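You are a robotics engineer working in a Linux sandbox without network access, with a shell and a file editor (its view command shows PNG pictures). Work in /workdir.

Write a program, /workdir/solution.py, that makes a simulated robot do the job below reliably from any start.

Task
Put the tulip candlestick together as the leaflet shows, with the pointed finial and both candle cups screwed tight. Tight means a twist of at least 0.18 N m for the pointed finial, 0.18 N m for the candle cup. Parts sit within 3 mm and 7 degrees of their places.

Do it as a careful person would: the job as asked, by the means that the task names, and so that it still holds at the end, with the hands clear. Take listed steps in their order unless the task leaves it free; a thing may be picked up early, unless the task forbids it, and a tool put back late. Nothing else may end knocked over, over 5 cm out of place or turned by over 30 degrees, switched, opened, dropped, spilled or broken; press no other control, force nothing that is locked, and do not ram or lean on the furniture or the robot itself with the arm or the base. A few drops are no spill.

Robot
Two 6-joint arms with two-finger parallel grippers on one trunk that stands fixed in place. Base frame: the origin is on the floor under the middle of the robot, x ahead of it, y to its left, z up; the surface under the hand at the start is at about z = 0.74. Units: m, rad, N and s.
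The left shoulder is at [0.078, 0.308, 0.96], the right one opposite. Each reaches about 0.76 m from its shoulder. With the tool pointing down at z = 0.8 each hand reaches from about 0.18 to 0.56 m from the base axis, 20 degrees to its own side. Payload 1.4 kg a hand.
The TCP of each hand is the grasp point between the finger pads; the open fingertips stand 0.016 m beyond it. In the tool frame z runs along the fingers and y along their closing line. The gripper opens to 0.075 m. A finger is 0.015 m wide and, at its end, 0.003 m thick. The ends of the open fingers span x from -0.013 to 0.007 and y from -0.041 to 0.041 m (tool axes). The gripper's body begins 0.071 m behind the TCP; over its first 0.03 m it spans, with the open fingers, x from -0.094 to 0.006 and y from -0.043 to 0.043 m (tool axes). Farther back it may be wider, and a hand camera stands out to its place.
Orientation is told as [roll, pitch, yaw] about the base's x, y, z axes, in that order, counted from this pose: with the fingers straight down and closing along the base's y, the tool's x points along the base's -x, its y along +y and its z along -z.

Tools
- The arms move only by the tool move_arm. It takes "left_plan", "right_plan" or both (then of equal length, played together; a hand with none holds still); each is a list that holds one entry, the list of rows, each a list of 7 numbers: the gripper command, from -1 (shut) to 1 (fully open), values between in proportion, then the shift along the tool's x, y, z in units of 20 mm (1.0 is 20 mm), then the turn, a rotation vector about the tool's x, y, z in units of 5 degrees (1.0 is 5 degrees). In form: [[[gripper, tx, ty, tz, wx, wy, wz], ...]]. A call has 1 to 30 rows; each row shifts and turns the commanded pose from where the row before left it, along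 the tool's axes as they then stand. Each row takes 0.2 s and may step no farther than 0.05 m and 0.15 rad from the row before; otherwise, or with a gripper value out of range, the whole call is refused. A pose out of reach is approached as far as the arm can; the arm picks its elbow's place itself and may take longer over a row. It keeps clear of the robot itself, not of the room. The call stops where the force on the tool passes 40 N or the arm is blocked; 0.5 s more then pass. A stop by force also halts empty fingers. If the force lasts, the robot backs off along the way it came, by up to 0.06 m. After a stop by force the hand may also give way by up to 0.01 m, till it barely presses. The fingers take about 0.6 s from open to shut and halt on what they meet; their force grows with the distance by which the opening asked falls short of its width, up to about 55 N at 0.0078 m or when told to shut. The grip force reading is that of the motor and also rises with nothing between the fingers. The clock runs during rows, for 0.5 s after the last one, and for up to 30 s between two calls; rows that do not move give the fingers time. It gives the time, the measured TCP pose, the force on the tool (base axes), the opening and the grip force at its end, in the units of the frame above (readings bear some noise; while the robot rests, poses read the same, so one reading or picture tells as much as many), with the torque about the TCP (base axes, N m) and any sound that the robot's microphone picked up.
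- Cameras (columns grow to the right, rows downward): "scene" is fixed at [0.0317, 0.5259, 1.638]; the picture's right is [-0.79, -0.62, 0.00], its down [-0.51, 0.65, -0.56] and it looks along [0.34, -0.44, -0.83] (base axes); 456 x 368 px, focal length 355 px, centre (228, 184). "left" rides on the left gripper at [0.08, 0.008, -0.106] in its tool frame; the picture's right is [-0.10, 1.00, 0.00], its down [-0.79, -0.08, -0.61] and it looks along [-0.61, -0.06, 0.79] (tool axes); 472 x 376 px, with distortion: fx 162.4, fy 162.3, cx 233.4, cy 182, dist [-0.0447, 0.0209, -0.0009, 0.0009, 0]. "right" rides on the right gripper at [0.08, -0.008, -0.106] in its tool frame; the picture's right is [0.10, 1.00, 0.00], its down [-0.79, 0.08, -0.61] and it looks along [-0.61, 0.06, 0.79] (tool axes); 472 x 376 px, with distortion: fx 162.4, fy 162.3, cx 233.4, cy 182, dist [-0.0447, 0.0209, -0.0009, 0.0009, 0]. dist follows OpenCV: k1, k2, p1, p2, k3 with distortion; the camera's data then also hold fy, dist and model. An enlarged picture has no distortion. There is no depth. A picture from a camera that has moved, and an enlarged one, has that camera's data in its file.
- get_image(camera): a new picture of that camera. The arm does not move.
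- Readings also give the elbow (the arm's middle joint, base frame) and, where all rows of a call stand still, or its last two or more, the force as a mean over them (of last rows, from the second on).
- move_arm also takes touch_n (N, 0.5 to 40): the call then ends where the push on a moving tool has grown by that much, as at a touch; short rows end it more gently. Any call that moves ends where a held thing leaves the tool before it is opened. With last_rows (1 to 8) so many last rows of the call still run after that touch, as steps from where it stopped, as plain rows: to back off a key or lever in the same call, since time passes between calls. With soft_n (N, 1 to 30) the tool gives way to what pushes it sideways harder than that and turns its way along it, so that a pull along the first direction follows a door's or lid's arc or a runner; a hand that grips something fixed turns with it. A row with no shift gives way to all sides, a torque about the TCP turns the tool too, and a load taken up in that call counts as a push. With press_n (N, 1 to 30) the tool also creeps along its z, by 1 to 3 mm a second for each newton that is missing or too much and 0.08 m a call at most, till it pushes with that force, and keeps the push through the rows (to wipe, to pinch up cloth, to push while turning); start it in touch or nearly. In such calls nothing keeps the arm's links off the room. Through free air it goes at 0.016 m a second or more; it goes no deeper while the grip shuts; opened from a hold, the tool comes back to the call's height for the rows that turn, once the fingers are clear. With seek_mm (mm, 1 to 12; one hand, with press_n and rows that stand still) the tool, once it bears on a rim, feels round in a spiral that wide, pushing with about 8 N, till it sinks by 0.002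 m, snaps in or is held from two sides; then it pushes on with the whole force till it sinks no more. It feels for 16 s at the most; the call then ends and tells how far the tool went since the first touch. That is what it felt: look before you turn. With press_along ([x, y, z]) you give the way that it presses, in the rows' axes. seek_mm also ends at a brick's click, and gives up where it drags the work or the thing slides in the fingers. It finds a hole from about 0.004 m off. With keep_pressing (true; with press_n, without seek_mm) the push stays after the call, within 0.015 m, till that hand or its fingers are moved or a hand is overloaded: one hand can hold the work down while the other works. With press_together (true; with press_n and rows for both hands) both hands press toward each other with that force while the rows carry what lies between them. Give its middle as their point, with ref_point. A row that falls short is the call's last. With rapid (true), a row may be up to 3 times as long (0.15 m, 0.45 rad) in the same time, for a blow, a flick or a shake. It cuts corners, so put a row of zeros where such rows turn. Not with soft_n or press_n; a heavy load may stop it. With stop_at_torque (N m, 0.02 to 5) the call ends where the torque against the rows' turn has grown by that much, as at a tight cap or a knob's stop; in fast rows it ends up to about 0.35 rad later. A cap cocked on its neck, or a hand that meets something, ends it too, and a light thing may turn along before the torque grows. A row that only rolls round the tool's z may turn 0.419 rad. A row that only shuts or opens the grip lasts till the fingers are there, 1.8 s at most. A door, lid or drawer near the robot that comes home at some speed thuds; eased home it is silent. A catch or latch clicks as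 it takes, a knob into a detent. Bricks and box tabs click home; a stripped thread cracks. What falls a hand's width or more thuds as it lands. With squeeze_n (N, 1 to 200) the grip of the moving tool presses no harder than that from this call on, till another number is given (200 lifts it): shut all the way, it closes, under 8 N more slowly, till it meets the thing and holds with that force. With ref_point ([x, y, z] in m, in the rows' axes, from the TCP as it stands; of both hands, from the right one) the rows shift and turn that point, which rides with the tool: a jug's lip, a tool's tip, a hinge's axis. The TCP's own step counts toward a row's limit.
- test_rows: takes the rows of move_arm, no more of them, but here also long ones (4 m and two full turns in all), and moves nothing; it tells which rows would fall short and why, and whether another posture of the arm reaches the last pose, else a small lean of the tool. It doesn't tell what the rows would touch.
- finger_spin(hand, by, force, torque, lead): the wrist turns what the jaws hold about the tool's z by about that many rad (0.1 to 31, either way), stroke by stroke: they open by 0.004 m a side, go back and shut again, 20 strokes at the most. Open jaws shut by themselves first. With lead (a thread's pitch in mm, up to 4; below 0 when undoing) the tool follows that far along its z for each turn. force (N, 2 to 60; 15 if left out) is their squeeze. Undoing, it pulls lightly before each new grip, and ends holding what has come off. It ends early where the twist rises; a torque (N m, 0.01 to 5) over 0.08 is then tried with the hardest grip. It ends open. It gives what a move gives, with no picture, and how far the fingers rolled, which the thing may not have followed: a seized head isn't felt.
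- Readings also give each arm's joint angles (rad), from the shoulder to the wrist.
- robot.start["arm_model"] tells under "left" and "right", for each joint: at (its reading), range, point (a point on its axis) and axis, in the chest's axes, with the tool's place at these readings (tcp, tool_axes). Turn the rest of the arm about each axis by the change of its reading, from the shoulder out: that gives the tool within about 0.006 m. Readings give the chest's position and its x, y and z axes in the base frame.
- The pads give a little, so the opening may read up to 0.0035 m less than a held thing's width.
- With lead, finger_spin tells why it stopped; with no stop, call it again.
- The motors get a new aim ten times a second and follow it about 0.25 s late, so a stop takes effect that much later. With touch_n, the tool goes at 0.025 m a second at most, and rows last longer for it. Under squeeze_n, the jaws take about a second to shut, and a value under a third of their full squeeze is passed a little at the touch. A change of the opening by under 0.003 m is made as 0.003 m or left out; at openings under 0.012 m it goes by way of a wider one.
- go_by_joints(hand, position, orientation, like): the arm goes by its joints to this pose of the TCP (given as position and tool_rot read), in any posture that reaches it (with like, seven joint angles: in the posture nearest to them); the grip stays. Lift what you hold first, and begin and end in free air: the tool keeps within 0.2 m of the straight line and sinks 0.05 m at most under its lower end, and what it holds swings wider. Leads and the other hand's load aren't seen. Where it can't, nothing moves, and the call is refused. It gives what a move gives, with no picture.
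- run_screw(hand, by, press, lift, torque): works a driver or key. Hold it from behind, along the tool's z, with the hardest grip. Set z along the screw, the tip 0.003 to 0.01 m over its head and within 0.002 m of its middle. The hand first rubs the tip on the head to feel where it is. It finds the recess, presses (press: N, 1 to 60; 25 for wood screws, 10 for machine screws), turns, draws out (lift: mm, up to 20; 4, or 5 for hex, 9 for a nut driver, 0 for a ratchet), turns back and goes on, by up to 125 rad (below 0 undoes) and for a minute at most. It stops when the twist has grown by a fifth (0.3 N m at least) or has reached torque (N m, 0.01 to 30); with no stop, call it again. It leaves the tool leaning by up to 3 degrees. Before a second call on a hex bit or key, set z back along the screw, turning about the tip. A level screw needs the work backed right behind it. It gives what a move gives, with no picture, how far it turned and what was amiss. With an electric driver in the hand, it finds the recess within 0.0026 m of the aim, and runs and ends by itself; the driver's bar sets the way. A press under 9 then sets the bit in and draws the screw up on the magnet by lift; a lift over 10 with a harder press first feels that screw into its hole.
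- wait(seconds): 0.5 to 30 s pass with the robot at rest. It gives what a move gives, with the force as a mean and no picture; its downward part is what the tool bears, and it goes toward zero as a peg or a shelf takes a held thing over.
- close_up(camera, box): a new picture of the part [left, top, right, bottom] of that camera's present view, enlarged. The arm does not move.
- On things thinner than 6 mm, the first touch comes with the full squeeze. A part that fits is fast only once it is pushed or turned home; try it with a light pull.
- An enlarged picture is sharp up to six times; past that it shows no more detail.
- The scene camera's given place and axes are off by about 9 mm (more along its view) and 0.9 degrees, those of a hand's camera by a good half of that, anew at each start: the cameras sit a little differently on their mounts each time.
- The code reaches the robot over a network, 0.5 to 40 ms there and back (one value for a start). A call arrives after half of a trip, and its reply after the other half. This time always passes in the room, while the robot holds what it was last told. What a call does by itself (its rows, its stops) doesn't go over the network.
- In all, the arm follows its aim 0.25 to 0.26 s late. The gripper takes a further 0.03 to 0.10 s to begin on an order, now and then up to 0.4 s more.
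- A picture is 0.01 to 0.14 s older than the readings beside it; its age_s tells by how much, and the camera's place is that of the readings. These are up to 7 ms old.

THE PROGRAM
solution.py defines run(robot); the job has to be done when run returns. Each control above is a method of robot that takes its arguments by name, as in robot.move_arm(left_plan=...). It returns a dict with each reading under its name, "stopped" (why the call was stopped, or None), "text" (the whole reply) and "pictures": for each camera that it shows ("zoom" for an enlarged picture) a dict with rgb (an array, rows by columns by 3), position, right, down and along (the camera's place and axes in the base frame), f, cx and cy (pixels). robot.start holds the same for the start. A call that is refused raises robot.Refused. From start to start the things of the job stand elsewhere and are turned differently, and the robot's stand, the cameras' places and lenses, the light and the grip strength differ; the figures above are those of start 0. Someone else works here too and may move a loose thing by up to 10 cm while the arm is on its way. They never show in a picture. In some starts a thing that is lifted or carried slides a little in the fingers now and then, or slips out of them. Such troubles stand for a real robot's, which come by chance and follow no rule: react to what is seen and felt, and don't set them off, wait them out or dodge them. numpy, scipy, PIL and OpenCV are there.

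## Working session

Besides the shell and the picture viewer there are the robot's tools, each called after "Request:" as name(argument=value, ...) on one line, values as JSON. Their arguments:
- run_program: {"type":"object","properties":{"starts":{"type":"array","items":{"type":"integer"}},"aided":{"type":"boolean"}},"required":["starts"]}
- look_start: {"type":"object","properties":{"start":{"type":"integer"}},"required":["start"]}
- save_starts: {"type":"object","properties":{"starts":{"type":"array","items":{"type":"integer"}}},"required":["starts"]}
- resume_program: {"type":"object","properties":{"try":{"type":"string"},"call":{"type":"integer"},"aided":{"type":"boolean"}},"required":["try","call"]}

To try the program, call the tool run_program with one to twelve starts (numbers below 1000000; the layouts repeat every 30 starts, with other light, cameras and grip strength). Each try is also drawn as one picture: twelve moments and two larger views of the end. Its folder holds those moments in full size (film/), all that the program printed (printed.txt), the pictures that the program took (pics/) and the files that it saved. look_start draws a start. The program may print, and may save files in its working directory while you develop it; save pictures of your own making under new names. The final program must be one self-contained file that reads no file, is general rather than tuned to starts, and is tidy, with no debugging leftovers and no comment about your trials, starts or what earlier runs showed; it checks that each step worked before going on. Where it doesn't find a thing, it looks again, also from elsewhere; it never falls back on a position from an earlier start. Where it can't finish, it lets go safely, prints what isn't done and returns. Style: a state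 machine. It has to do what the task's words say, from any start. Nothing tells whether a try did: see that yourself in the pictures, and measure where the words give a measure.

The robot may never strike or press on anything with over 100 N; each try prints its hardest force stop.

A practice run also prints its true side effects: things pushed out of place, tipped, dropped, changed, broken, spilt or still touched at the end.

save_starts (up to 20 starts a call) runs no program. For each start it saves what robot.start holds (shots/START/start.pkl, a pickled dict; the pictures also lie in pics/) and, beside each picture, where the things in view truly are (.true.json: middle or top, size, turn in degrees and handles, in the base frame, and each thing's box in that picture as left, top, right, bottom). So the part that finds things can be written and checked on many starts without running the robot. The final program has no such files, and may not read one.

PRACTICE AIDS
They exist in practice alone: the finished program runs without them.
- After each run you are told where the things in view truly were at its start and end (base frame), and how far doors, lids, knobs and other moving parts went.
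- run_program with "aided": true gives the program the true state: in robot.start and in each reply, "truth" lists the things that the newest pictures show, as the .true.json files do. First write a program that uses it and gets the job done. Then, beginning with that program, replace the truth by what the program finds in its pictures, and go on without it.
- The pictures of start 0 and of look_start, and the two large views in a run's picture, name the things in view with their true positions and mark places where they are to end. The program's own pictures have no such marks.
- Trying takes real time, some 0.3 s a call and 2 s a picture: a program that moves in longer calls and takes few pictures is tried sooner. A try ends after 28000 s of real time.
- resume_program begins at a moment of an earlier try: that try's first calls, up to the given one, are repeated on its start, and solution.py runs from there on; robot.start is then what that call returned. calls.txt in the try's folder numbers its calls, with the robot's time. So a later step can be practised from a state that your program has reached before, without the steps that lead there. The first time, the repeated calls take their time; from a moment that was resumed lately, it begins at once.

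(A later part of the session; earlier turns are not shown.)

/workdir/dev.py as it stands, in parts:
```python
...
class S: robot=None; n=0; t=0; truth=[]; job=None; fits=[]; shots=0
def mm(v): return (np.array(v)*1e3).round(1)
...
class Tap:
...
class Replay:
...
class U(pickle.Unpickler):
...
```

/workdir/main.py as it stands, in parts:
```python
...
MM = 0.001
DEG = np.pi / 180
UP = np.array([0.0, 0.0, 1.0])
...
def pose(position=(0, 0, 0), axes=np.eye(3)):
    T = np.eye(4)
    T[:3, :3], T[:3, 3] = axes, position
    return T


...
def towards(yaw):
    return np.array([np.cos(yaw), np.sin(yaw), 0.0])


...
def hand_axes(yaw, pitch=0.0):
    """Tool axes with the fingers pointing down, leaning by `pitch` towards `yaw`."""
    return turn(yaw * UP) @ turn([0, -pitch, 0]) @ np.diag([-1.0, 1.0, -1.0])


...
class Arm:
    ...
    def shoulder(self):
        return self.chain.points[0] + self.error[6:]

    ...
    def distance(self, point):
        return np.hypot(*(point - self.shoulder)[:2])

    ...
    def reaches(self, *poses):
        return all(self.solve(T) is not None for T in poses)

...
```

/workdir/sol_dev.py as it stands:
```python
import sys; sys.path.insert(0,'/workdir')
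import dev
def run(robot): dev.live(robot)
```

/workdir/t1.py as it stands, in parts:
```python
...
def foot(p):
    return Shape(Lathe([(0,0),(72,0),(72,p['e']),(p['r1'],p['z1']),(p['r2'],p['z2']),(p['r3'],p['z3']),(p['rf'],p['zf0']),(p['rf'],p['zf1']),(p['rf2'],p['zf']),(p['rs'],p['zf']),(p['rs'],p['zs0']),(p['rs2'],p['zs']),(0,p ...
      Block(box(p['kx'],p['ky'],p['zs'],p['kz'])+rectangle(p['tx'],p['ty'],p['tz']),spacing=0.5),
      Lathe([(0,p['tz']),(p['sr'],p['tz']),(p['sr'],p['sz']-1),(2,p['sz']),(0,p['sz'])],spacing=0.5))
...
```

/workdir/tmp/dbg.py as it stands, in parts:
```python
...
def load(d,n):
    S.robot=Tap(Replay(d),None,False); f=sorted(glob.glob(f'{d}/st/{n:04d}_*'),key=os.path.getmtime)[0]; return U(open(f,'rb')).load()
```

```bash
cd /workdir; awk '$2>880 && $2<1010' runs/043_start1055/calls.txt | awk '{printf "%s:%s:%s ", $1,$2,substr($4,1,4)}'; echo; ls runs/043_start1055/pics | sed -n 1,8p; ls runs/043_start1055/film
```

```text
915:880.5:move 916:881.4:move 917:884.9:move 918:885.9:wait 919:885.9:get_ 920:885.9:clos 921:886.1:clos 922:887.2:move 923:888.5:move 924:889.6:move 925:890.8:move 926:891.9:move 927:891.9:get_ 928:891.9:clos 929:893.2:move 930:894.4:move 931:894.4:get_ 932:894.4:clos 933:897.1:move 934:898.6:move 935:901.3:move 936:902.3:wait 937:906.9:move 938:907.9:wait 939:907.9:get_ 940:907.9:clos 941:907.9:get_ 942:907.9:clos 943:909.7:move 944:910.8:move 945:912.0:move 946:912.0:get_ 947:912.0:clos 948:912.0:get_ 949:912.0:clos 950:913.8:move 951:914.9:move 952:916.0:move 953:917.2:move 954:918.5:move 955:918.5:get_ 956:918.5:clos 957:918.5:get_ 958:918.6:clos 959:920.2:move 960:921.1:move 961:921.1:get_ 962:921.1:clos 963:921.1:get_ 964:921.1:clos 965:923.4:move 966:925.9:move 967:926.9:wait 968:927.8:move 969:930.4:move 970:931.4:wait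 971:932.3:move 972:935.0:move 973:936.0:wait 974:939.0:move 975:940.0:wait 976:940.0:get_ 977:940.0:clos 978:940.0:get_ 979:940.1:clos 980:941.8:get_ 981:941.8:clos 982:942.1:get_ 983:942.1:clos 984:942.1:get_ 985:942.1:clos 986:943.0:get_ 987:943.0:clos 988:943.0:get_ 989:943.0:clos 990:946.6:move 991:947.6:wait 992:949.0:move 993:951.9:move 994:952.9:wait 995:953.6:move 996:954.3:move 997:957.1:move 998:958.1:wait 999:961.4:move 1000:962.4:wait 1001:962.4:get_ 1002:962.5:clos 1003:962.5:get_ 1004:962.5:clos 1005:964.2:get_ 1006:964.2:clos 1007:964.5:get_ 1008:964.5:clos 1009:964.5:get_ 1010:964.5:clos 1011:965.4:get_ 1012:965.4:clos 1013:965.4:get_ 1014:965.4:clos 1015:967.6:move 1016:970.9:move 1017:972.0:wait 1018:972.7:move 1019:975.4:move 1020:976.4:wait 1021:977.1:move 1022:980.2:move 1023:981.3:wait 1024:984.6:move 1025:985.6:wait 1026:985.6:get_ 1027:985.6:clos 1028:985.6:get_ 1029:985.7:clos 1030:987.4:get_ 1031:987.4:clos 1032:987.6:get_ 1033:987.6:clos 1034:987.7:get_ 1035:987.7:clos 1036:988.6:get_ 1037:988.6:clos 1038:988.6:get_ 1039:988.6:clos 1040:992.6:move 1041:993.6:wait 1042:994.9:move 1043:998.3:move 1044:999.3:wait 1045:1000.0:move 1046:1000.7:move 1047:1003.9:move 1048:1004.9:wait 1049:1007.4:move 1050:1008.4:wait 1051:1008.4:get_ 1052:1008.4:clos 1053:1008.5:get_ 1054:1008.5:clos 
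000_left.json
000_left.png
000_right.json
000_right.png
000_scene.json
000_scene.png
003_left.json
003_left.png
00_0s.png
01_49s.png
02_83s.png
03_139s.png
04_217s.png
05_300s.png
06_461s.png
07_600s.png
08_741s.png
09_916s.png
10_1073s.png
11_1269s.png
```

```bash
cd /workdir; python3 - <<'E'
import cv2,numpy as np,glob,os
d='runs/043_start1055'
fs=sorted((int(os.path.basename(f).split('_')[0]),f) for f in glob.glob(d+'/pics/*.png') if 'zoom' not in f)
ims=[]
for n,f in fs:
    if 939<=n<=1028:
        im=cv2.resize(cv2.imread(f),(320,256),interpolation=cv2.INTER_AREA); cv2.putText(im,os.path.basename(f),(3,14),0,0.5,(0,255,255),1); ims.append(im)
while len(ims)%5: ims.append(ims[0]*0)
cv2.imwrite('tmp/m.png',np.vstack([np.hstack(ims[i:i+5]) for i in range(0,len(ims),5)])); print(len(ims))
E
cat hooks.py; cat conf.json
```

```text
15
from dev import *
import main as M
states('prepare find_foot measure_foot find_parts move_foot next_step search fetch place check screw review recover finish put_down'.split())
@after(Arm,'tune_camera')
def _(r,a): d=inv(a.given_mount)@a.mount; log('mount',a.side,mm(d[:3,3]),np.degrees(turn_of(d[:3,:3])),a.balance*100)
@after(Job,'sight_foot')
def _(r,j,a,g=None):
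    log('sight',a.side,r and versus(FOOT,r[1]).split(' yaw')[0],'q',np.degrees(a.q).round(0))
    if r: b=fit([Body(STEM,r[1])],[r[0]],passes=[(3,9)]); show('foot',[r[0]],[b],text=f'{b.support:.2f}',levels=(1,2))
@after(M,'calibrate')
def _(r,arms,s):
    for a in arms: log('cal',a.side,np.degrees(r[0][a][:6]),mm(r[0][a][6:]))
    log('misfit',r[2],[mm(p) for p in r[1].values()])
@after(Job,'measure_foot')
def _(r,j): log('foot',mm(j.foot[:3,3]),versus(FOOT,j.foot))
@after(M,'examine')
def _(b,view,kind,T,*a):
    log('  exam',kind.name,mm(b.T[:3,3]),f'tilt {np.degrees(tilt_of(b.T)):.0f} sup {b.support:.2f} score {b.score:.2f} n {b.count}',versus(kind,b.T)); show('exam_'+kind.name.split()[-1],[view],[b],text=f'{kind.name} {b.score:.2f}')
@after(Job,'survey')
def _(r,j,*a,**k): log('loose',[(t.kind.name.split()[-1],*(t.T[:2,3]*1e3).round().astype(int).tolist()) for t in j.loose])
states(['step_done'])
@after(M,'fit')
def _(r,bodies,views,screens=Shape(),passes=None):
    if len(bodies)==2: S.lastfit=(bodies,views,screens)
    if len(views)==2 and len(bodies)==1 and views[1].pictures[-1] is not getattr(S,'lp',None) and sys._getframe(2).f_code.co_name=='review':
        log('  review',len(r.shape),f'sup {r.support:.2f} n {r.count}',mm(r.T[:3,3]),f'yaw {np.degrees(heading(r.T[:3,0])):.1f}'); show(f'rev{len(r.shape)}',views,[r],screens)
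@after(M,'work_spot')
def _(r,*a): log('spot',mm(r))
@after(Arm,'settle')
def _(r,a,T,*x,**k): log('   settle',a.side[0],mm(a.T[:3,3]-T[:3,3]),f'{np.degrees(apart(a.T,T)[1]):.1f}')
oldn=Arm.nudge; NUD=[]
def nudge(a,T): oldn(a,T); NUD.append(' '.join(f'{x:.1f}' for x in mm(a.T[:3,3]-T[:3,3])))
Arm.nudge=nudge
oldc=Arm.creep
def creep(a,*x):
    NUD.clear(); r=oldc(a,*x); log('   creep',r,' | '.join(NUD)); return r
Arm.creep=creep
@after(Job,'take')
def _(r,j,a,thing,*x): log('took',thing.kind.name,f'gap {a.gap*1e3:.1f} miss',mm((inv(r)@a.T)[:3,3]),f'pitch {180-np.degrees(tilt_of(r)):.0f}','load',mm(apply(a.load.T,thing.kind.grip_z*MM*UP)),f'lean {np.degrees(np.arccos(-a.load.T[2,2])):.0f}')
@after(Job,'watch')
def _(r,j,a,p,*x,**k): c=a.T@a.mount; log('watch',a.side,mm(c[:3,3]-p),'q',np.degrees(a.q).round(0))
old=Job.measure
def measure(j,T,spread,*x,**k):
    try: return old(j,T,spread,*x,**k)
    finally:
        (p,s),views,sc=S.lastfit; kind=j.step.kind; loc=inv(s.T@j.step.seat)@p.T; w=j.watcher
        tp=true_of(kind,p.T); tf=true_of(FOOT,s.T); ta=true_of(ARM,s.T); tx=''
        if tp and tf:
            seat=np.array(tf['centre'])+[0,0,-0.06+j.step.z*MM]
            if j.step.x and ta: seat[:2]=ta['centre'][:2]; d=towards(ta['yaw']*DEG); seat+=d*np.sign(d@s.T[:3,0])*j.step.x*MM
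            tx=f"true{mm(np.array(tp['centre'])-kind.middle-seat)} tilt{tp['tilt']} foot{mm(np.array(tf['centre'])[:2])}y{tf['yaw']}"
        log('  meas',mm(s.T[:3,:3]@loc[:3,3]),f'lean{np.degrees(tilt_of(loc)):.1f}'+('' if kind.round else f' yaw{np.degrees(wrap(heading(loc[:3,0]),np.pi)):.1f}'),f'sup {p.support:.2f}/{s.support:.2f} dp',mm(p.T[:3,3]-T[:3,3]),'w',mm(apply(views[1].T@inv(w.T@w.mount),T[:3,3])-T[:3,3]),tx)
        show('meas',views,[p,s],sc,f'{kind.name} {p.support:.2f} {s.support:.2f}')
Job.measure=measure

@after(Arm,'sweep')
def _(r,a,p,**k):
    if a.opening==0: log('   roll',len(p),r,a.moment[2],a.gap)
@after(Job,'find_in_hand')
def _(b,j,a,v):
    T=a.T@a.load.T; d=np.abs(a.load.kind.box(b.T)-a.load.kind.box(T)).max()
    if d>3*MM: log('  inhand',f'sup {b.support:.2f}',mm((inv(a.T)@b.T-a.load.T)[:3,3]),f'{np.degrees(tilt_of(inv(T)@b.T)):.0f}deg'); show('inhand',[v],[b],a.hand().placed(a.T))
oldnote=Job.note
def note(j,t):
    log('SETBACK',t,[(x['name'].split()[-1],mm(x['centre']).astype(int).tolist(),x['tilt']) for x in S.truth if x['name'].endswith(j.step.kind.name)] if j.steps else '')
    if isinstance(t,Exception) and not isinstance(t,Setback): traceback.print_exception(t,file=sys.stdout)
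    oldnote(j,t)
    if j.setbacks>=CONF.get('patience',99) or time.time()-S.t0>CONF.get('real',1e9): j.setbacks=99
Job.note=note
@after(Job,'step_done')
def _(r,j):
    if len(j.built)>=CONF.get('until',99): j.setbacks=99
CONF=json.load(open('/workdir/conf.json'))
if CONF.get('script'): exec(open('/workdir/'+CONF['script']).read())
Job.duds=property(lambda j: j.__dict__.setdefault('_duds',Shape()), lambda j,v: j.__dict__.__setitem__('_duds',v))
@after(Job,'grasp_for')
def _(r,j,a,thing,*x):
    if r[0]>0: log('  price',a.side,thing.kind.name,'endwise'*int(thing.endwise),f'{r[0]:.1f}', r[1] is not None and f'pitch {180-np.degrees(tilt_of(r[1])):.0f}')
{"patience":12,"real":6000,"until":10}
```

View /workdir/tmp/m.png

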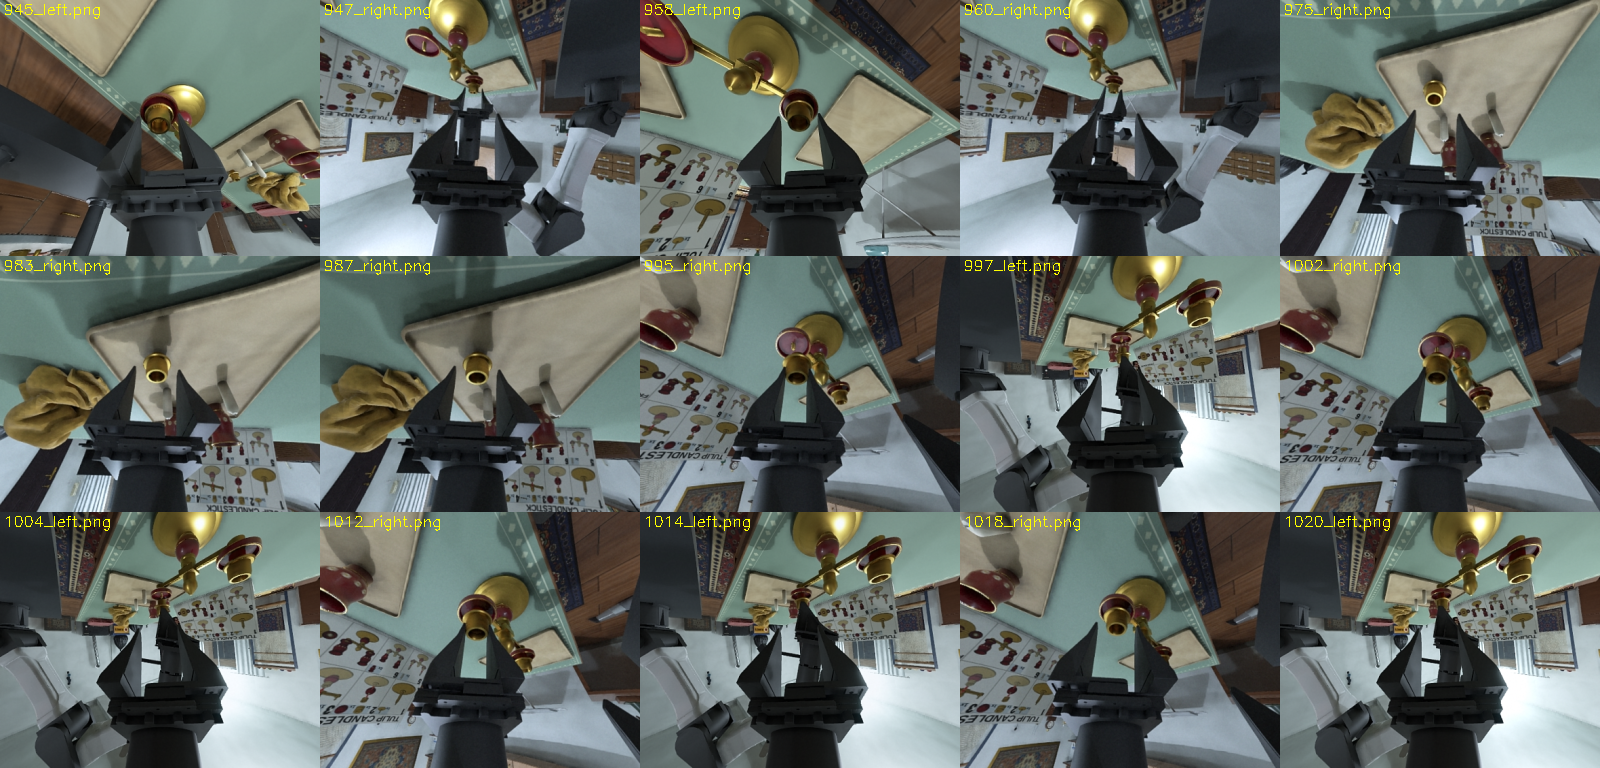

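```bash
cd /workdir; python3 - <<'E'
import cv2,numpy as np,glob,os
d='runs/043_start1055'
fs=sorted((int(os.path.basename(f).split('_')[0]),f) for f in glob.glob(d+'/pics/*.png') if 'zoom' not in f)
ims=[]
for n,f in fs:
    if 1018<=n<=1120:
        im=cv2.resize(cv2.imread(f),(320,256),interpolation=cv2.INTER_AREA); cv2.putText(im,os.path.basename(f),(3,14),0,0.5,(0,255,255),1); ims.append(im)
while len(ims)%5: ims.append(ims[0]*0)
cv2.imwrite('tmp/m.png',np.vstack([np.hstack(ims[i:i+5]) for i in range(0,len(ims),5)])); print(len(ims))
E
cat runs/043_start1055/pics/1018_right.json
```

```text
30
{"position": [0.3042, -0.1022, 1.008], "right": [-0.7179, 0.6959, 0.0176], "down": [0.4954, 0.493, 0.7152], "along": [0.489, 0.5222, -0.6986], "f": 162.4, "cx": 233.4, "cy": 182.0, "fy": 162.3, "dist": [-0.0447, 0.0209, -0.0009, 0.0009, 0], "model": "radial", "age_s": 0.027}
```

View /workdir/tmp/m.png

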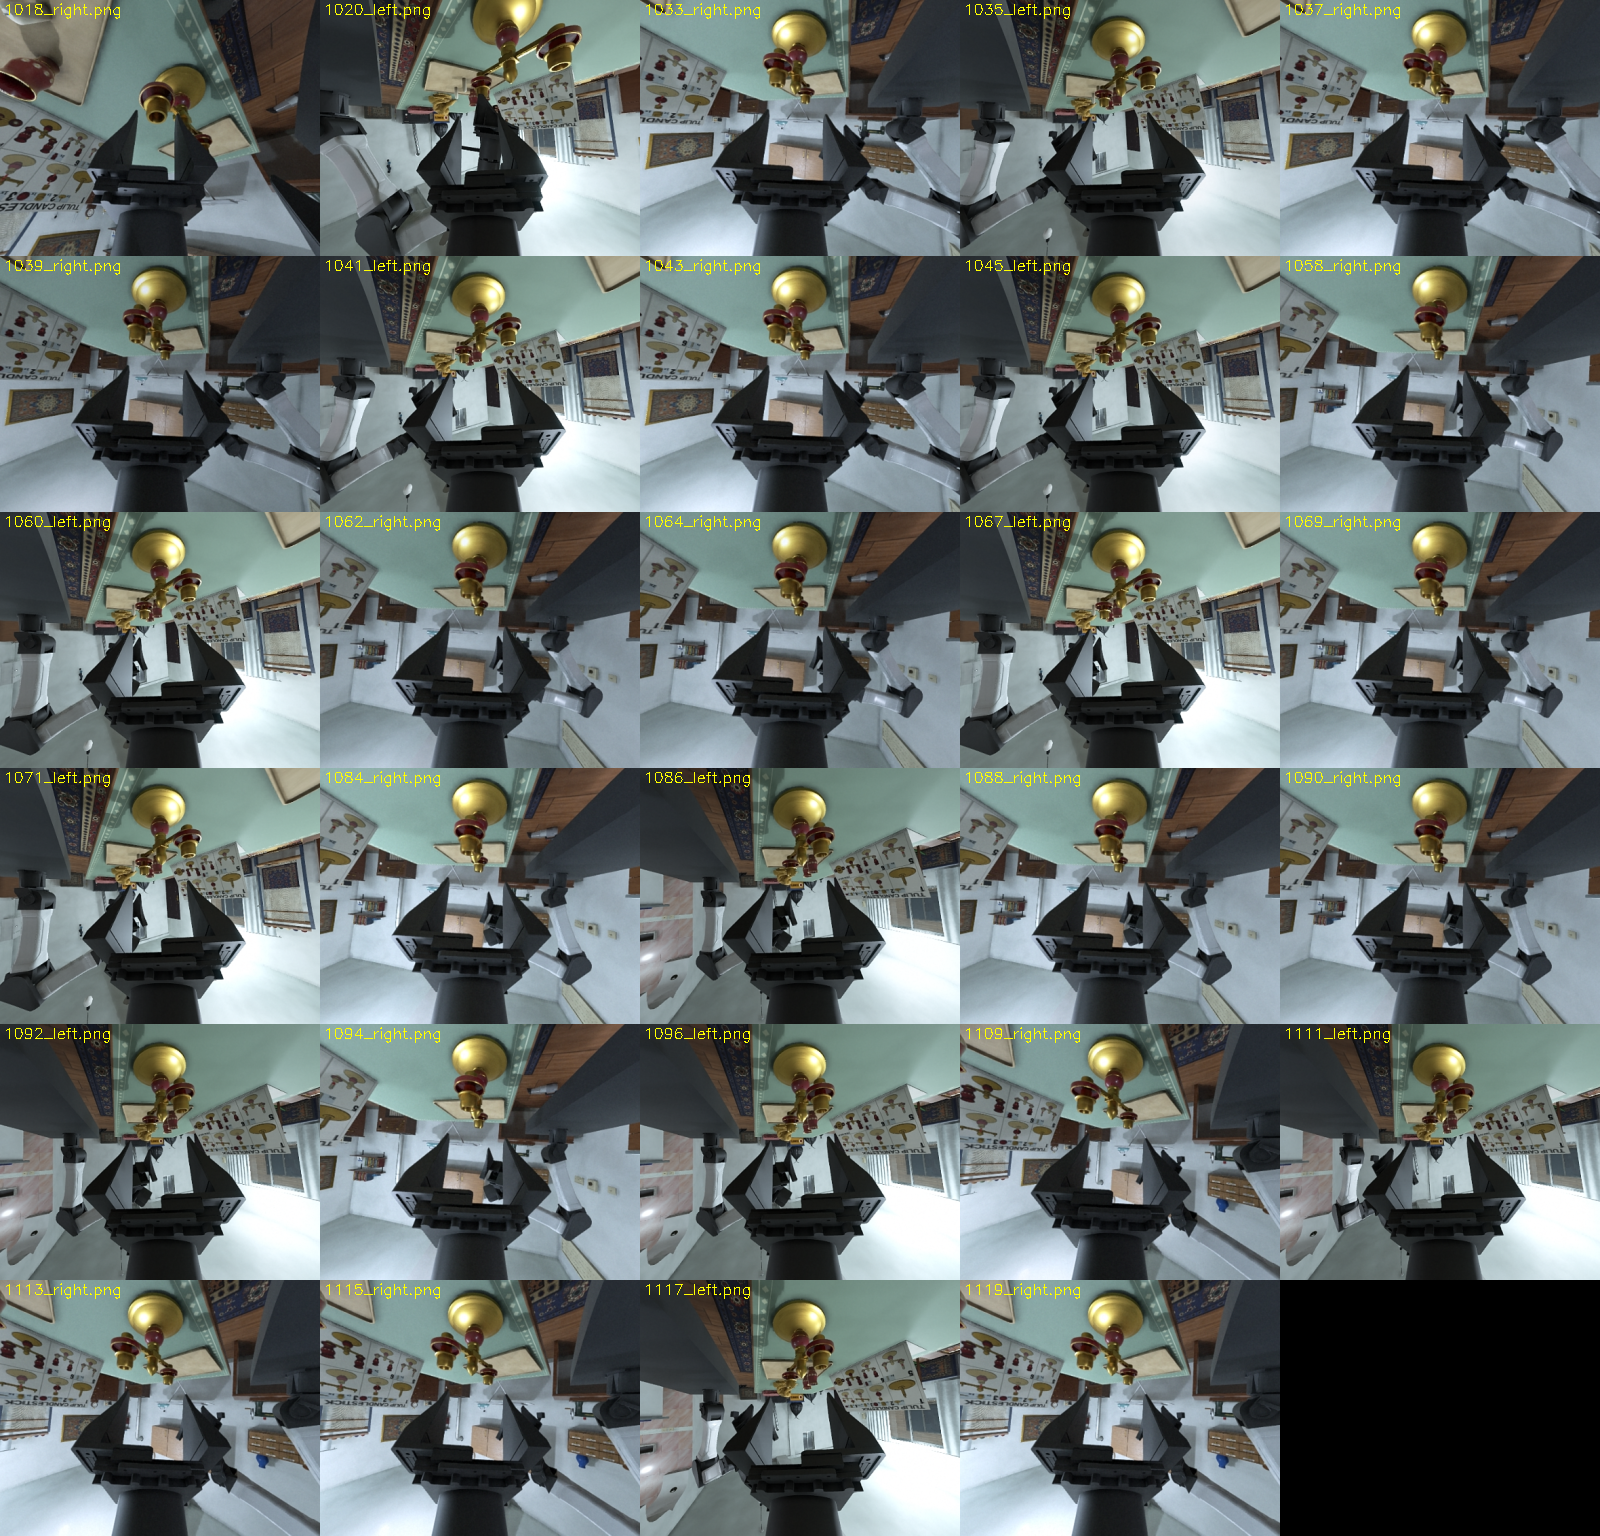

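```bash
cd /workdir; python3 - <<'E'
import cv2,numpy as np,glob,os
d='runs/043_start1055'
ims=[]
for f in sorted(glob.glob(d+'/film/*.png')):
    im=cv2.resize(cv2.imread(f),(400,320),interpolation=cv2.INTER_AREA); cv2.putText(im,os.path.basename(f),(3,14),0,0.5,(0,255,255),1)
    cv2.drawMarker(im,(100,195),(255,0,255)); ims.append(im)
cv2.imwrite('tmp/m.png',np.vstack([np.hstack(ims[i:i+4]) for i in range(0,len(ims),4)])); print(len(ims))
E
cp sol_dev.py solution.py; echo '{"patience":12,"real":6000,"until":8}' > conf.json
```

```text
12
```

View /workdir/tmp/m.png

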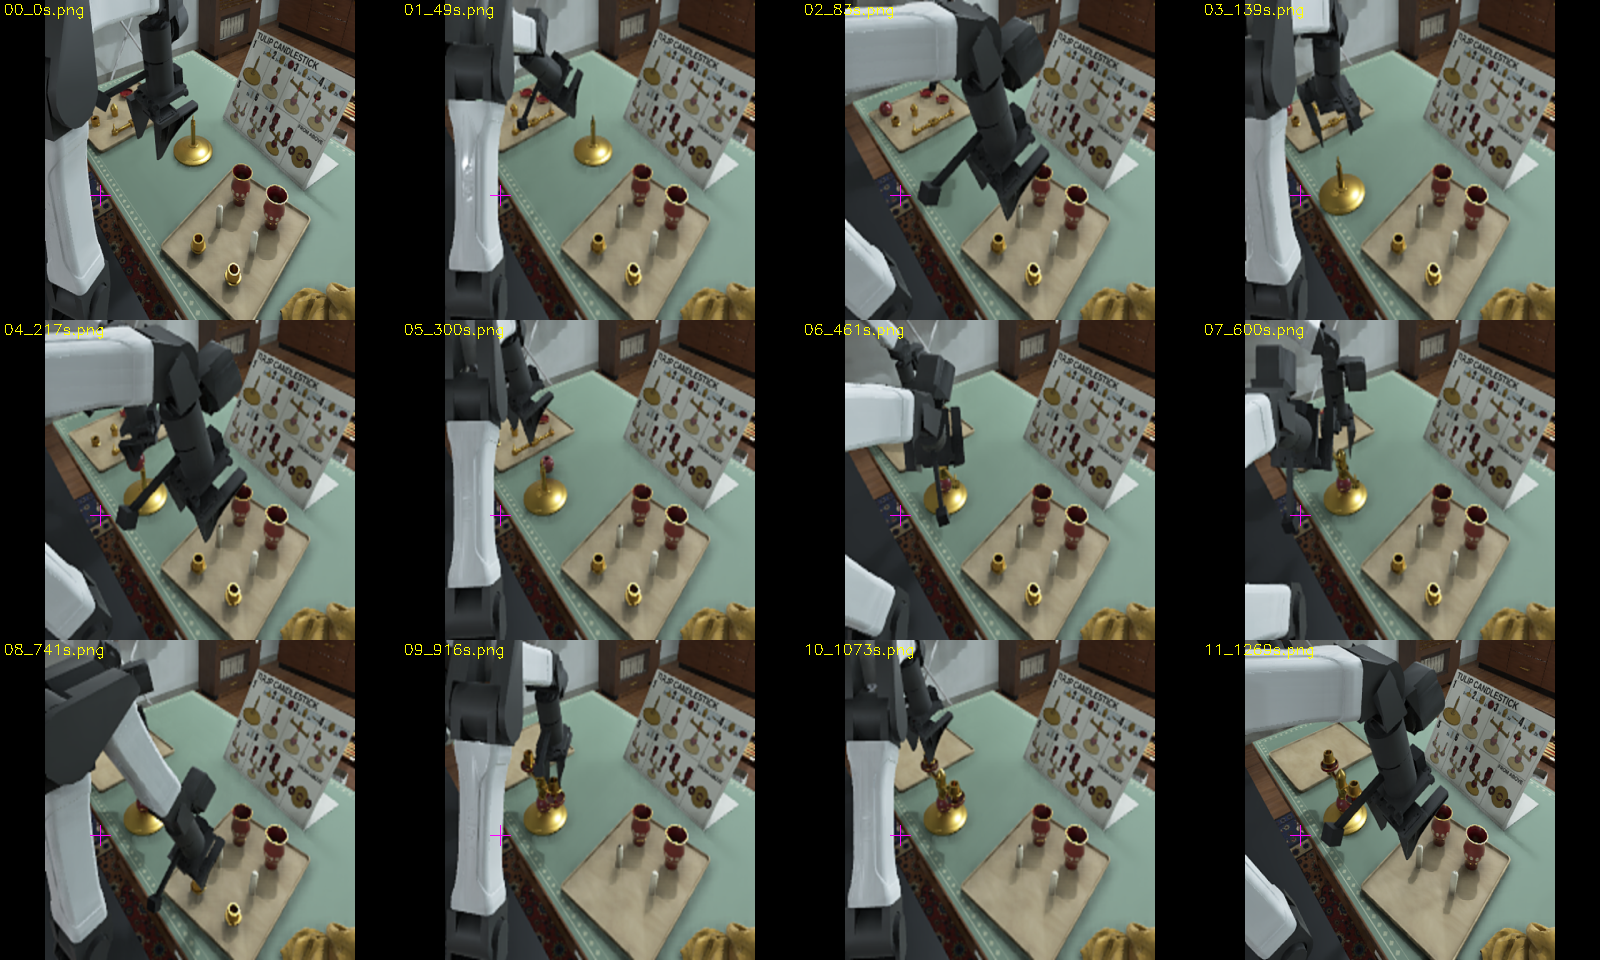

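Request:
run_program(starts=[1055], aided=true)

```text
start 1055: the program ran to its end; ended at 961 s after 963 calls; force stops 0; side effects: none; picture: runs/044_start1055/film.png
truly, at the start (base frame, m): candlestick foot middle [0.572, 0.057, 0.8], turned -77.0 degrees; red glass ball middle [0.342, 0.48, 0.767], turned -86.0 degrees; brass collar middle [0.347, 0.401, 0.758], turned -86.0 degrees; candlestick arm middle [0.468, 0.311, 0.764], turned 4.0 degrees; drip dish middle [0.531, 0.492, 0.754], turned -86.0 degrees; short candle middle [0.453, -0.214, 0.778], turned -79.0 degrees; tulip shade middle [0.556, -0.194, 0.792], turned -79.0 degrees; drip dish middle [0.567, 0.411, 0.754], turned -86.0 degrees; short candle middle [0.474, -0.324, 0.778], turned -79.0 degrees; tulip shade middle [0.577, -0.304, 0.792], turned -79.0 degrees; pointed finial middle [0.432, 0.406, 0.768], turned -86.0 degrees; candle cup middle [0.365, -0.231, 0.766], turned -79.0 degrees; candle cup middle [0.385, -0.34, 0.766], turned -79.0 degrees; left candlestick tray middle [0.462, 0.399, 0.747], turned -86.0 degrees; right candlestick tray middle [0.483, -0.265, 0.747], turned -79.0 degrees
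truly, at the end (base frame, m): candlestick foot middle [0.338, 0.013, 0.8], turned -97.0 degrees; red glass ball middle [0.339, 0.014, 0.789], turned -168.0 degrees; brass collar middle [0.339, 0.013, 0.822], turned -155.0 degrees; candlestick arm middle [0.338, 0.014, 0.852], turned -98.0 degrees; drip dish middle [0.327, -0.071, 0.856], turned -144.0 degrees; short candle middle [0.453, -0.214, 0.778], turned -79.0 degrees; tulip shade middle [0.556, -0.194, 0.792], turned -79.0 degrees; drip dish middle [0.349, 0.098, 0.856], turned -136.0 degrees; short candle middle [0.474, -0.324, 0.778], turned -79.0 degrees; tulip shade middle [0.577, -0.304, 0.792], turned -79.0 degrees; pointed finial middle [0.338, 0.013, 0.87], turned -164.0 degrees; candle cup middle [0.349, 0.098, 0.876], turned -47.0 degrees; candle cup middle [0.327, -0.071, 0.876], turned -41.0 degrees; left candlestick tray middle [0.462, 0.399, 0.747], turned -86.0 degrees; right candlestick tray middle [0.483, -0.265, 0.747], turned -79.0 degrees; yellow t-shirt middle [0.501, -0.559, 0.773], its own corners (two of the hem, then the upper outer ends) [[0.437, -0.554, 0.741], [0.475, -0.564, 0.741], [0.526, -0.652, 0.741], [0.451, -0.48, 0.741]], the middle of its top edge [0.598, -0.575, 0.741], 22% lying open
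Not done: candle, candle, shade, shade.
[963 961s] END real 2183
```

```bash
cd /workdir; awk '$2>135 && $2<260' runs/043_start1055/calls.txt | awk '{printf "%s:%s:%s ", $1,$2,substr($4,1,4)}'; echo; grep -n "SETBACK\|foot \[\|spot\|==" runs/044_start1055/log.txt | head -40; python3 - <<'E'
import cv2,numpy as np,glob,os
d='runs/043_start1055'
fs=sorted((int(os.path.basename(f).split('_')[0]),f) for f in glob.glob(d+'/pics/*.png') if 'zoom' not in f)
ims=[]
for n,f in fs:
    if 180<=n<=345:
        im=cv2.resize(cv2.imread(f),(320,256),interpolation=cv2.INTER_AREA); cv2.putText(im,os.path.basename(f),(3,14),0,0.5,(0,255,255),1); ims.append(im)
ims=ims[:30]
while len(ims)%5: ims.append(ims[0]*0)
cv2.imwrite('tmp/m.png',np.vstack([np.hstack(ims[i:i+5]) for i in range(0,len(ims),5)])); print(len(ims))
E
```

```text
168:135.2:wait 169:135.2:get_ 170:135.3:clos 171:135.5:clos 172:137.5:move 173:138.5:wait 174:138.5:get_ 175:138.6:clos 176:138.8:clos 177:141.0:move 178:142.0:wait 179:142.1:get_ 180:142.1:clos 181:142.4:clos 182:145.4:move 183:146.4:wait 184:146.4:get_ 185:146.4:clos 186:146.7:clos 187:152.3:move 188:153.3:wait 189:154.6:move 190:155.6:wait 191:155.7:get_ 192:155.8:clos 193:156.1:clos 194:156.4:clos 195:156.7:clos 196:156.9:clos 197:157.0:clos 198:157.2:clos 199:157.3:clos 200:157.4:clos 201:157.6:clos 202:157.8:clos 203:159.6:move 204:160.6:wait 205:160.6:get_ 206:160.7:clos 207:161.0:clos 208:161.3:clos 209:163.4:move 210:164.4:wait 211:165.7:move 212:166.7:wait 213:166.7:get_ 214:166.8:clos 215:167.0:clos 216:167.2:clos 217:167.4:clos 218:167.6:clos 219:167.7:clos 220:167.8:clos 221:168.0:clos 222:168.2:clos 223:168.3:clos 224:168.5:clos 225:168.7:clos 226:170.4:move 227:171.4:wait 228:171.4:get_ 229:171.5:clos 230:171.6:clos 231:171.8:clos 232:172.1:clos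 233:175.3:move 234:176.3:wait 235:176.3:get_ 236:176.3:clos 237:177.7:move 238:178.8:move 239:179.9:move 240:181.1:move 241:182.2:move 242:183.3:move 243:183.3:get_ 244:183.3:clos 245:184.6:move 246:185.7:move 247:186.8:move 248:186.8:get_ 249:186.8:clos 250:189.3:move 251:190.8:move 252:193.8:move 253:194.9:wait 254:200.8:move 255:201.8:wait 256:201.8:get_ 257:201.8:clos 258:201.8:get_ 259:201.9:clos 260:204.5:move 261:206.0:move 262:207.3:move 263:208.3:wait 264:209.6:move 265:210.6:wait 266:210.6:get_ 267:210.6:clos 268:210.7:get_ 269:210.7:clos 270:213.9:move 271:214.9:wait 272:217.2:move 273:218.8:move 274:218.8:get_ 275:218.8:clos 276:222.7:move 277:223.7:wait 278:225.0:move 279:226.1:move 280:227.2:move 281:228.3:move 282:229.5:move 283:230.4:move 284:231.7:move 285:233.0:move 286:235.2:move 287:236.2:wait 288:237.1:move 289:237.8:move 290:241.1:move 291:242.1:wait 292:245.1:move 293:246.1:wait 294:246.1:get_ 295:246.1:clos 296:246.1:get_ 297:246.1:clos 298:248.2:move 299:249.2:wait 300:249.2:get_ 301:249.3:clos 302:249.5:clos 303:252.8:move 304:253.8:wait 305:255.2:move 306:256.2:wait 307:256.2:get_ 308:256.2:clos 309:256.4:clos 310:258.5:move 311:259.6:wait 312:259.6:get_ 313:259.6:clos 314:259.8:clos 
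1:[0 0s] == prepare ball real 0
4:[10 6s] == find_foot ball real 12
6:[15 9s] == measure_foot ball real 18
19:[66 51s] foot [575.   62.9 740. ] err[3.  5.9 0.3] yaw-0.2
20:[66 51s] == find_parts ball real 87
62:[114 75s] == move_foot ball real 137
63:[119 82s] spot [355.   0. 740.]
64:[123 86s]   exam foot [574.3  64.2 739.2] tilt 0 sup 0.68 score 0.73 n 808 err[ 2.3  7.6 -0.4] yaw-0.2
66:[132 94s]   exam foot [573.2  64.  739.1] tilt 0 sup 0.66 score 0.71 n 870 err[ 1.2  7.3 -0.6] yaw-0.2
68:[136 97s]   exam foot [572.6  63.6 738.8] tilt 0 sup 0.65 score 0.70 n 842 err[ 0.6  6.8 -0.9] yaw-0.2
71:[147 114s] == measure_foot ball real 201
83:[189 148s] foot [340.6  15.6 740. ] err[2.6 2.6 0.3] yaw-0.3
84:[189 148s] == find_parts ball real 258
123:[233 171s] == move_foot ball real 313
124:[233 171s] == next_step ball real 313
125:[233 171s] == fetch ball real 313
133:[251 190s] == place ball real 340
143:[287 223s] == check ball real 413
145:[291 223s] == step_done ball real 416
146:[291 223s] == next_step collar real 416
147:[291 223s] == fetch collar real 416
155:[311 245s] == place collar real 452
165:[346 273s] == check collar real 521
167:[350 273s] == step_done collar real 523
168:[350 273s] == next_step arm real 523
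169:[350 273s] == fetch arm real 523
177:[371 296s] == place arm real 564
187:[407 326s] == check arm real 638
189:[411 326s] == step_done arm real 640
190:[411 326s] == next_step finial real 640
191:[411 326s] == fetch finial real 640
199:[431 348s] == place finial real 676
207:[459 372s] == check finial real 735
209:[463 372s] == screw finial real 737
248:[552 508s] == step_done finial real 1058
249:[552 508s] == next_step drip dish real 1058
250:[552 508s] == fetch drip dish real 1058
258:[571 529s] == place drip dish real 1087
271:[626 578s] == check drip dish real 1203
273:[630 578s] == step_done drip dish real 1205
25
```

View /workdir/tmp/m.png

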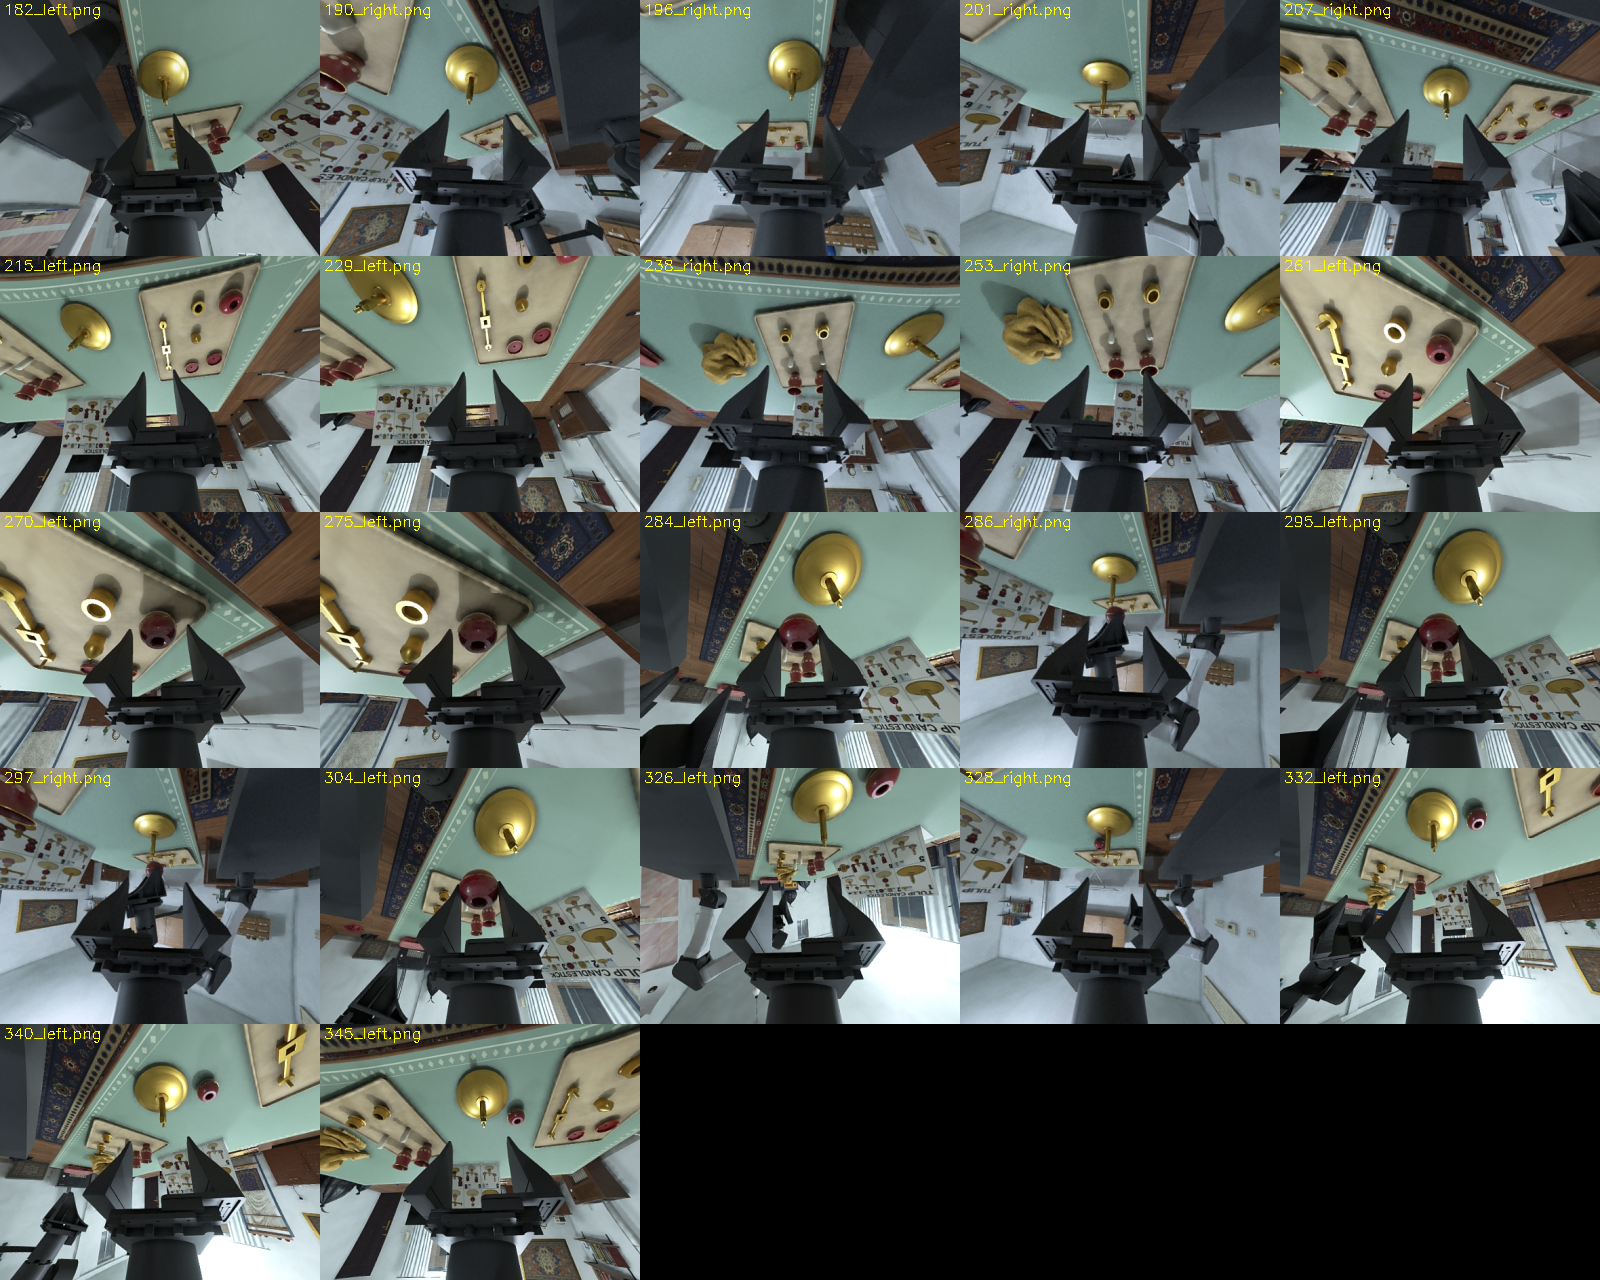

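```bash
cd /workdir; grep -H "SETBACK the candlestick is not\|SETBACK the foot" runs/*/log.txt | cut -c1-150 | awk -F: '{c[$1]++; if(c[$1]<=2) print}' | head -40; echo; grep -l "candlestick is not where\|foot is not where" runs/*/printed.txt; echo; grep -H "SETBACK .* not where it was" runs/0[23]*/log.txt | cut -c1-110 | awk -F: '{c[$1]++; if(c[$1]<=1) print}'; sed -n 60,83p runs/044_start1055/log.txt
```

```text
runs/040_start80/log.txt:[868 842s] SETBACK the candlestick is not where it was [('cup', [338, 99, 894], 2), ('cup', [347, -326, 766], 0)]
runs/040_start80/log.txt:[942 933s] SETBACK the candlestick is not where it was [('cup', [338, 100, 880], 0), ('cup', [347, -326, 766], 0)]

runs/036_start1031/printed.txt
runs/040_start80/printed.txt
runs/043_start1055/printed.txt

runs/026_start0/log.txt:[225 165s] SETBACK the collar is not where it was [('collar', [263, 311, 758], 0)]
runs/029_start4/log.txt:[170 119s] SETBACK the ball is not where it was [('ball', [326, 435, 767], 0)]
runs/031_start45/log.txt:[248 183s] SETBACK the collar is not where it was [('collar', [344, 404, 758], 0)]
runs/031_start67/log.txt:[976 993s] SETBACK the shade is not where it was [('shade', [523, -206, 792], 0), ('s
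runs/033_start54/log.txt:[224 173s] SETBACK the ball is not where it was [('ball', [393, 429, 767], 0)]
runs/035_start62/log.txt:[241 166s] SETBACK the ball is not where it was [('ball', [290, 425, 767], 0)]
[114 75s]   exam shade [ 561.1 -191.4  741.7] tilt 1 sup 0.59 score 0.59 n 644 err[ 5.9  3.1 -4.3]
[114 75s] loose [('ball', 340, 484), ('collar', 346, 406), ('finial', 431, 411), ('dish', 531, 497), ('dish', 568, 417), ('arm', 467, 317), ('cup', 391, -341), ('cup', 367, -231), ('shade', 579, -301), ('candle', 455, -213), ('candle', 478, -322), ('shade', 561, -191)]
[114 75s] == move_foot ball real 137
[119 82s] spot [355.   0. 740.]
[123 86s]   exam foot [574.3  64.2 739.2] tilt 0 sup 0.68 score 0.73 n 808 err[ 2.3  7.6 -0.4] yaw-0.2
[130 94s]    creep True -0.3 -0.6 -0.3 | 1.9 -1.7 1.6 | 2.2 -1.1 3.6 | 1.3 -0.6 2.0 | 0.6 0.4 1.8 | 1.0 -1.1 -0.6
[132 94s]   exam foot [573.2  64.  739.1] tilt 0 sup 0.66 score 0.71 n 870 err[ 1.2  7.3 -0.6] yaw-0.2
[134 97s]    creep True -0.9 1.3 -3.0 | 2.0 -0.4 -0.0
[136 97s]   exam foot [572.6  63.6 738.8] tilt 0 sup 0.65 score 0.70 n 842 err[ 0.6  6.8 -0.9] yaw-0.2
[140 101s]    settle l [-2.9  1.1 -5.4] 0.8
[141 102s] took foot gap 15.7 miss [ 5.3 -0.3  3.1] pitch 30 load [-5.3  0.   0.8] lean 29
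[147 114s] == measure_foot ball real 201
[152 117s] sight left err[1.7 0.8 4.4] q [ 50. -10. 123.  35.  93.   4.]
[157 120s] sight left err[2.  2.4 3.8] q [ 55.   9.  98.  55. 102.  43.]
[162 125s] sight left err[3.  1.3 5.4] q [ 24. -16. 137.  27.  59. -44.]
[167 128s] sight left err[1.2 0.2 3.6] q [ 44.  11.  95.  59.  81. -42.]
[174 137s] sight right err[ 3.3  1.9 -0.5] q [ 49.   0. 114.  41.  89.   3.]
[179 140s] sight right err[1.5 0.6 0.2] q [ 43.  18.  89.  63.  79. -36.]
[184 144s] sight right err[ 3.3  2.7 -0.7] q [ 30.  -8. 134.  25.  63. -32.]
[189 148s] sight right err[1.3 1.  1. ] q [53. 24. 79. 70. 99. 46.]
[189 148s] cal left [-1.3  0.4 -0.4  3.5 -1.1 -1.7] [10.3  1.4 -5.3]
[189 148s] cal right [ 1.1  0.4 -0.3 -3.8  0.9 -2.7] [-10.3  -1.4   3.6]
[189 148s] misfit [2.2 0.6 0.5 1.5 1.9 0.8 1.1 0.5 0.4 0.6 1.3 0.9 1.4 0.6 0.8 0.6 0.6] [array([575.2,  64.2, 740. ]), array([340.6,  15.6, 740. ])]
[189 148s] foot [340.6  15.6 740. ] err[2.6 2.6 0.3] yaw-0.3
```

```bash
cd /workdir; cat runs/036_start1031/printed.txt | sort | uniq -c; cat > tmp/reach.py <<'E'
import sys; sys.path.insert(0,'/workdir')
from dev import *
import glob
for d in ['runs/044_start1055']+sorted(glob.glob('runs/040_start7[0-5]')):
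    S.robot=Tap(Replay(d),None,False)
    st=sorted(glob.glob(d+'/st/*_fetch.pkl'))[0]
    j=U(open(st,'rb')).load()
    out=[]
    for arm in j.arms:
        for z in (0.74+0.108+0.006+0.030, 0.74+0.116+0.004+0.040):
            ok=[]
            for r in np.arange(0.2,0.5,0.004):
                b=-np.sign(arm.shoulder[1])*45*DEG
                p=arm.shoulder*[1,1,0]+r*towards(b)
                if arm.reaches(*[pose(p+(z+rise*MM)*UP,hand_axes(b+a*DEG)) for a in (-47,0,47) for rise in (-12,35)]): ok.append(r)
            out.append(f'{min(ok):.3f}-{max(ok):.3f}')
    print(d,out,[mm(a.shoulder) for a in j.arms],mm(j.foot[:3,3]),[f'{a.distance(j.foot[:3,3]):.3f}' for a in j.arms])
E
python3 tmp/reach.py; grep -h "foot \[" runs/0[34]*/log.txt | awk '{print $4,$5,$6}' | tr -d '[' | awk '$1<400{print $1,$2}' | sort -n | awk '{printf "(%s %s) ", $1,$2}'
```

```text
      1 Setback: the foot is not where it was
      1 The candlestick is complete.
runs/044_start1055 ['0.232-0.436', '0.216-0.424', '0.236-0.428', '0.220-0.412'] [array([ 70.5, 301.3, 913.8]), array([  49.7, -301.5,  922.7])] [340.6  15.6 740. ] ['0.393', '0.430']
runs/040_start70 ['0.228-0.436', '0.216-0.420', '0.232-0.432', '0.216-0.420'] [array([ 60.3, 299.4, 922.5]), array([  59.7, -299.3,  920.6])] [343.2  21.7 740. ] ['0.396', '0.428']
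runs/040_start71 ['0.232-0.436', '0.216-0.420', '0.232-0.428', '0.216-0.412'] [array([ 62.1, 303.3, 921.4]), array([  58.1, -303.4,  921.6])] [340.5  20.3 740. ] ['0.397', '0.430']
runs/040_start72 ['0.232-0.428', '0.216-0.412', '0.228-0.440', '0.216-0.428'] [array([ 55.4, 303.3, 923.7]), array([  64.4, -303.3,  920.9])] [336.9  15.9 740. ] ['0.402', '0.420']
runs/040_start73 ['0.228-0.436', '0.212-0.424', '0.228-0.436', '0.216-0.424'] [array([ 63.3, 301.2, 915.8]), array([  56.7, -301.5,  921.3])] [338.3  19.2 740. ] ['0.394', '0.427']
runs/040_start74 ['0.236-0.428', '0.220-0.416', '0.232-0.436', '0.220-0.424'] [array([ 55.4, 303.5, 922. ]), array([  64.4, -303.3,  920.2])] [348.4  22.6 740. ] ['0.406', '0.432']
runs/040_start75 ['0.232-0.432', '0.220-0.416', '0.228-0.440', '0.212-0.428'] [array([ 55.2, 302.6, 924.5]), array([  64.8, -302.4,  922.1])] [342.2 -21.4 740. ] ['0.433', '0.395']
(333.7 -20.5) (334.3 15.8) (336. 14.3) (336.7 15.9) (336.8 16.3) (336.9 15.9) (337.3 15.8) (337.5 16.) (338.2 13.9) (338.3 19.2) (338.4 16.3) (338.5 19.4) (338.5 19.5) (340.1 16.5) (340.4 21.5) (340.5 20.3) (340.6 15.6) (340.7 18.1) (340.8 19.4) (341. 20.3) (341. 20.9) (341.1 20.3) (341.8 19.8) (342.2 -21.4) (342.2 18.9) (342.4 18.3) (342.8 -20.) (342.8 18.1) (342.9 18.8) (342.9 18.8) (343. 18.) (343. 18.9) (343.2 21.7) (343.4 18.8) (343.4 18.9) (343.5 17.8) (343.5 21.5) (343.8 19.3) (344. 18.3) (344. 22.) (344.3 20.1) (344.4 18.6) (344.4 21.5) (344.5 19.7) (344.7 18.8) (344.8 18.9) (345.2 -19.) (345.3 16.6) (345.8 19.3) (346.1 22.8) (346.1 23.6) (346.3 22.) (346.7 -21.1) (346.9 21.2) (347.2 19.6) (348. 21.1) (348.4 22.6) (348.6 18.4) (349.8 23.7) (353.8 21.4) (372.1 14.9) (382.7 -24.5) 
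```

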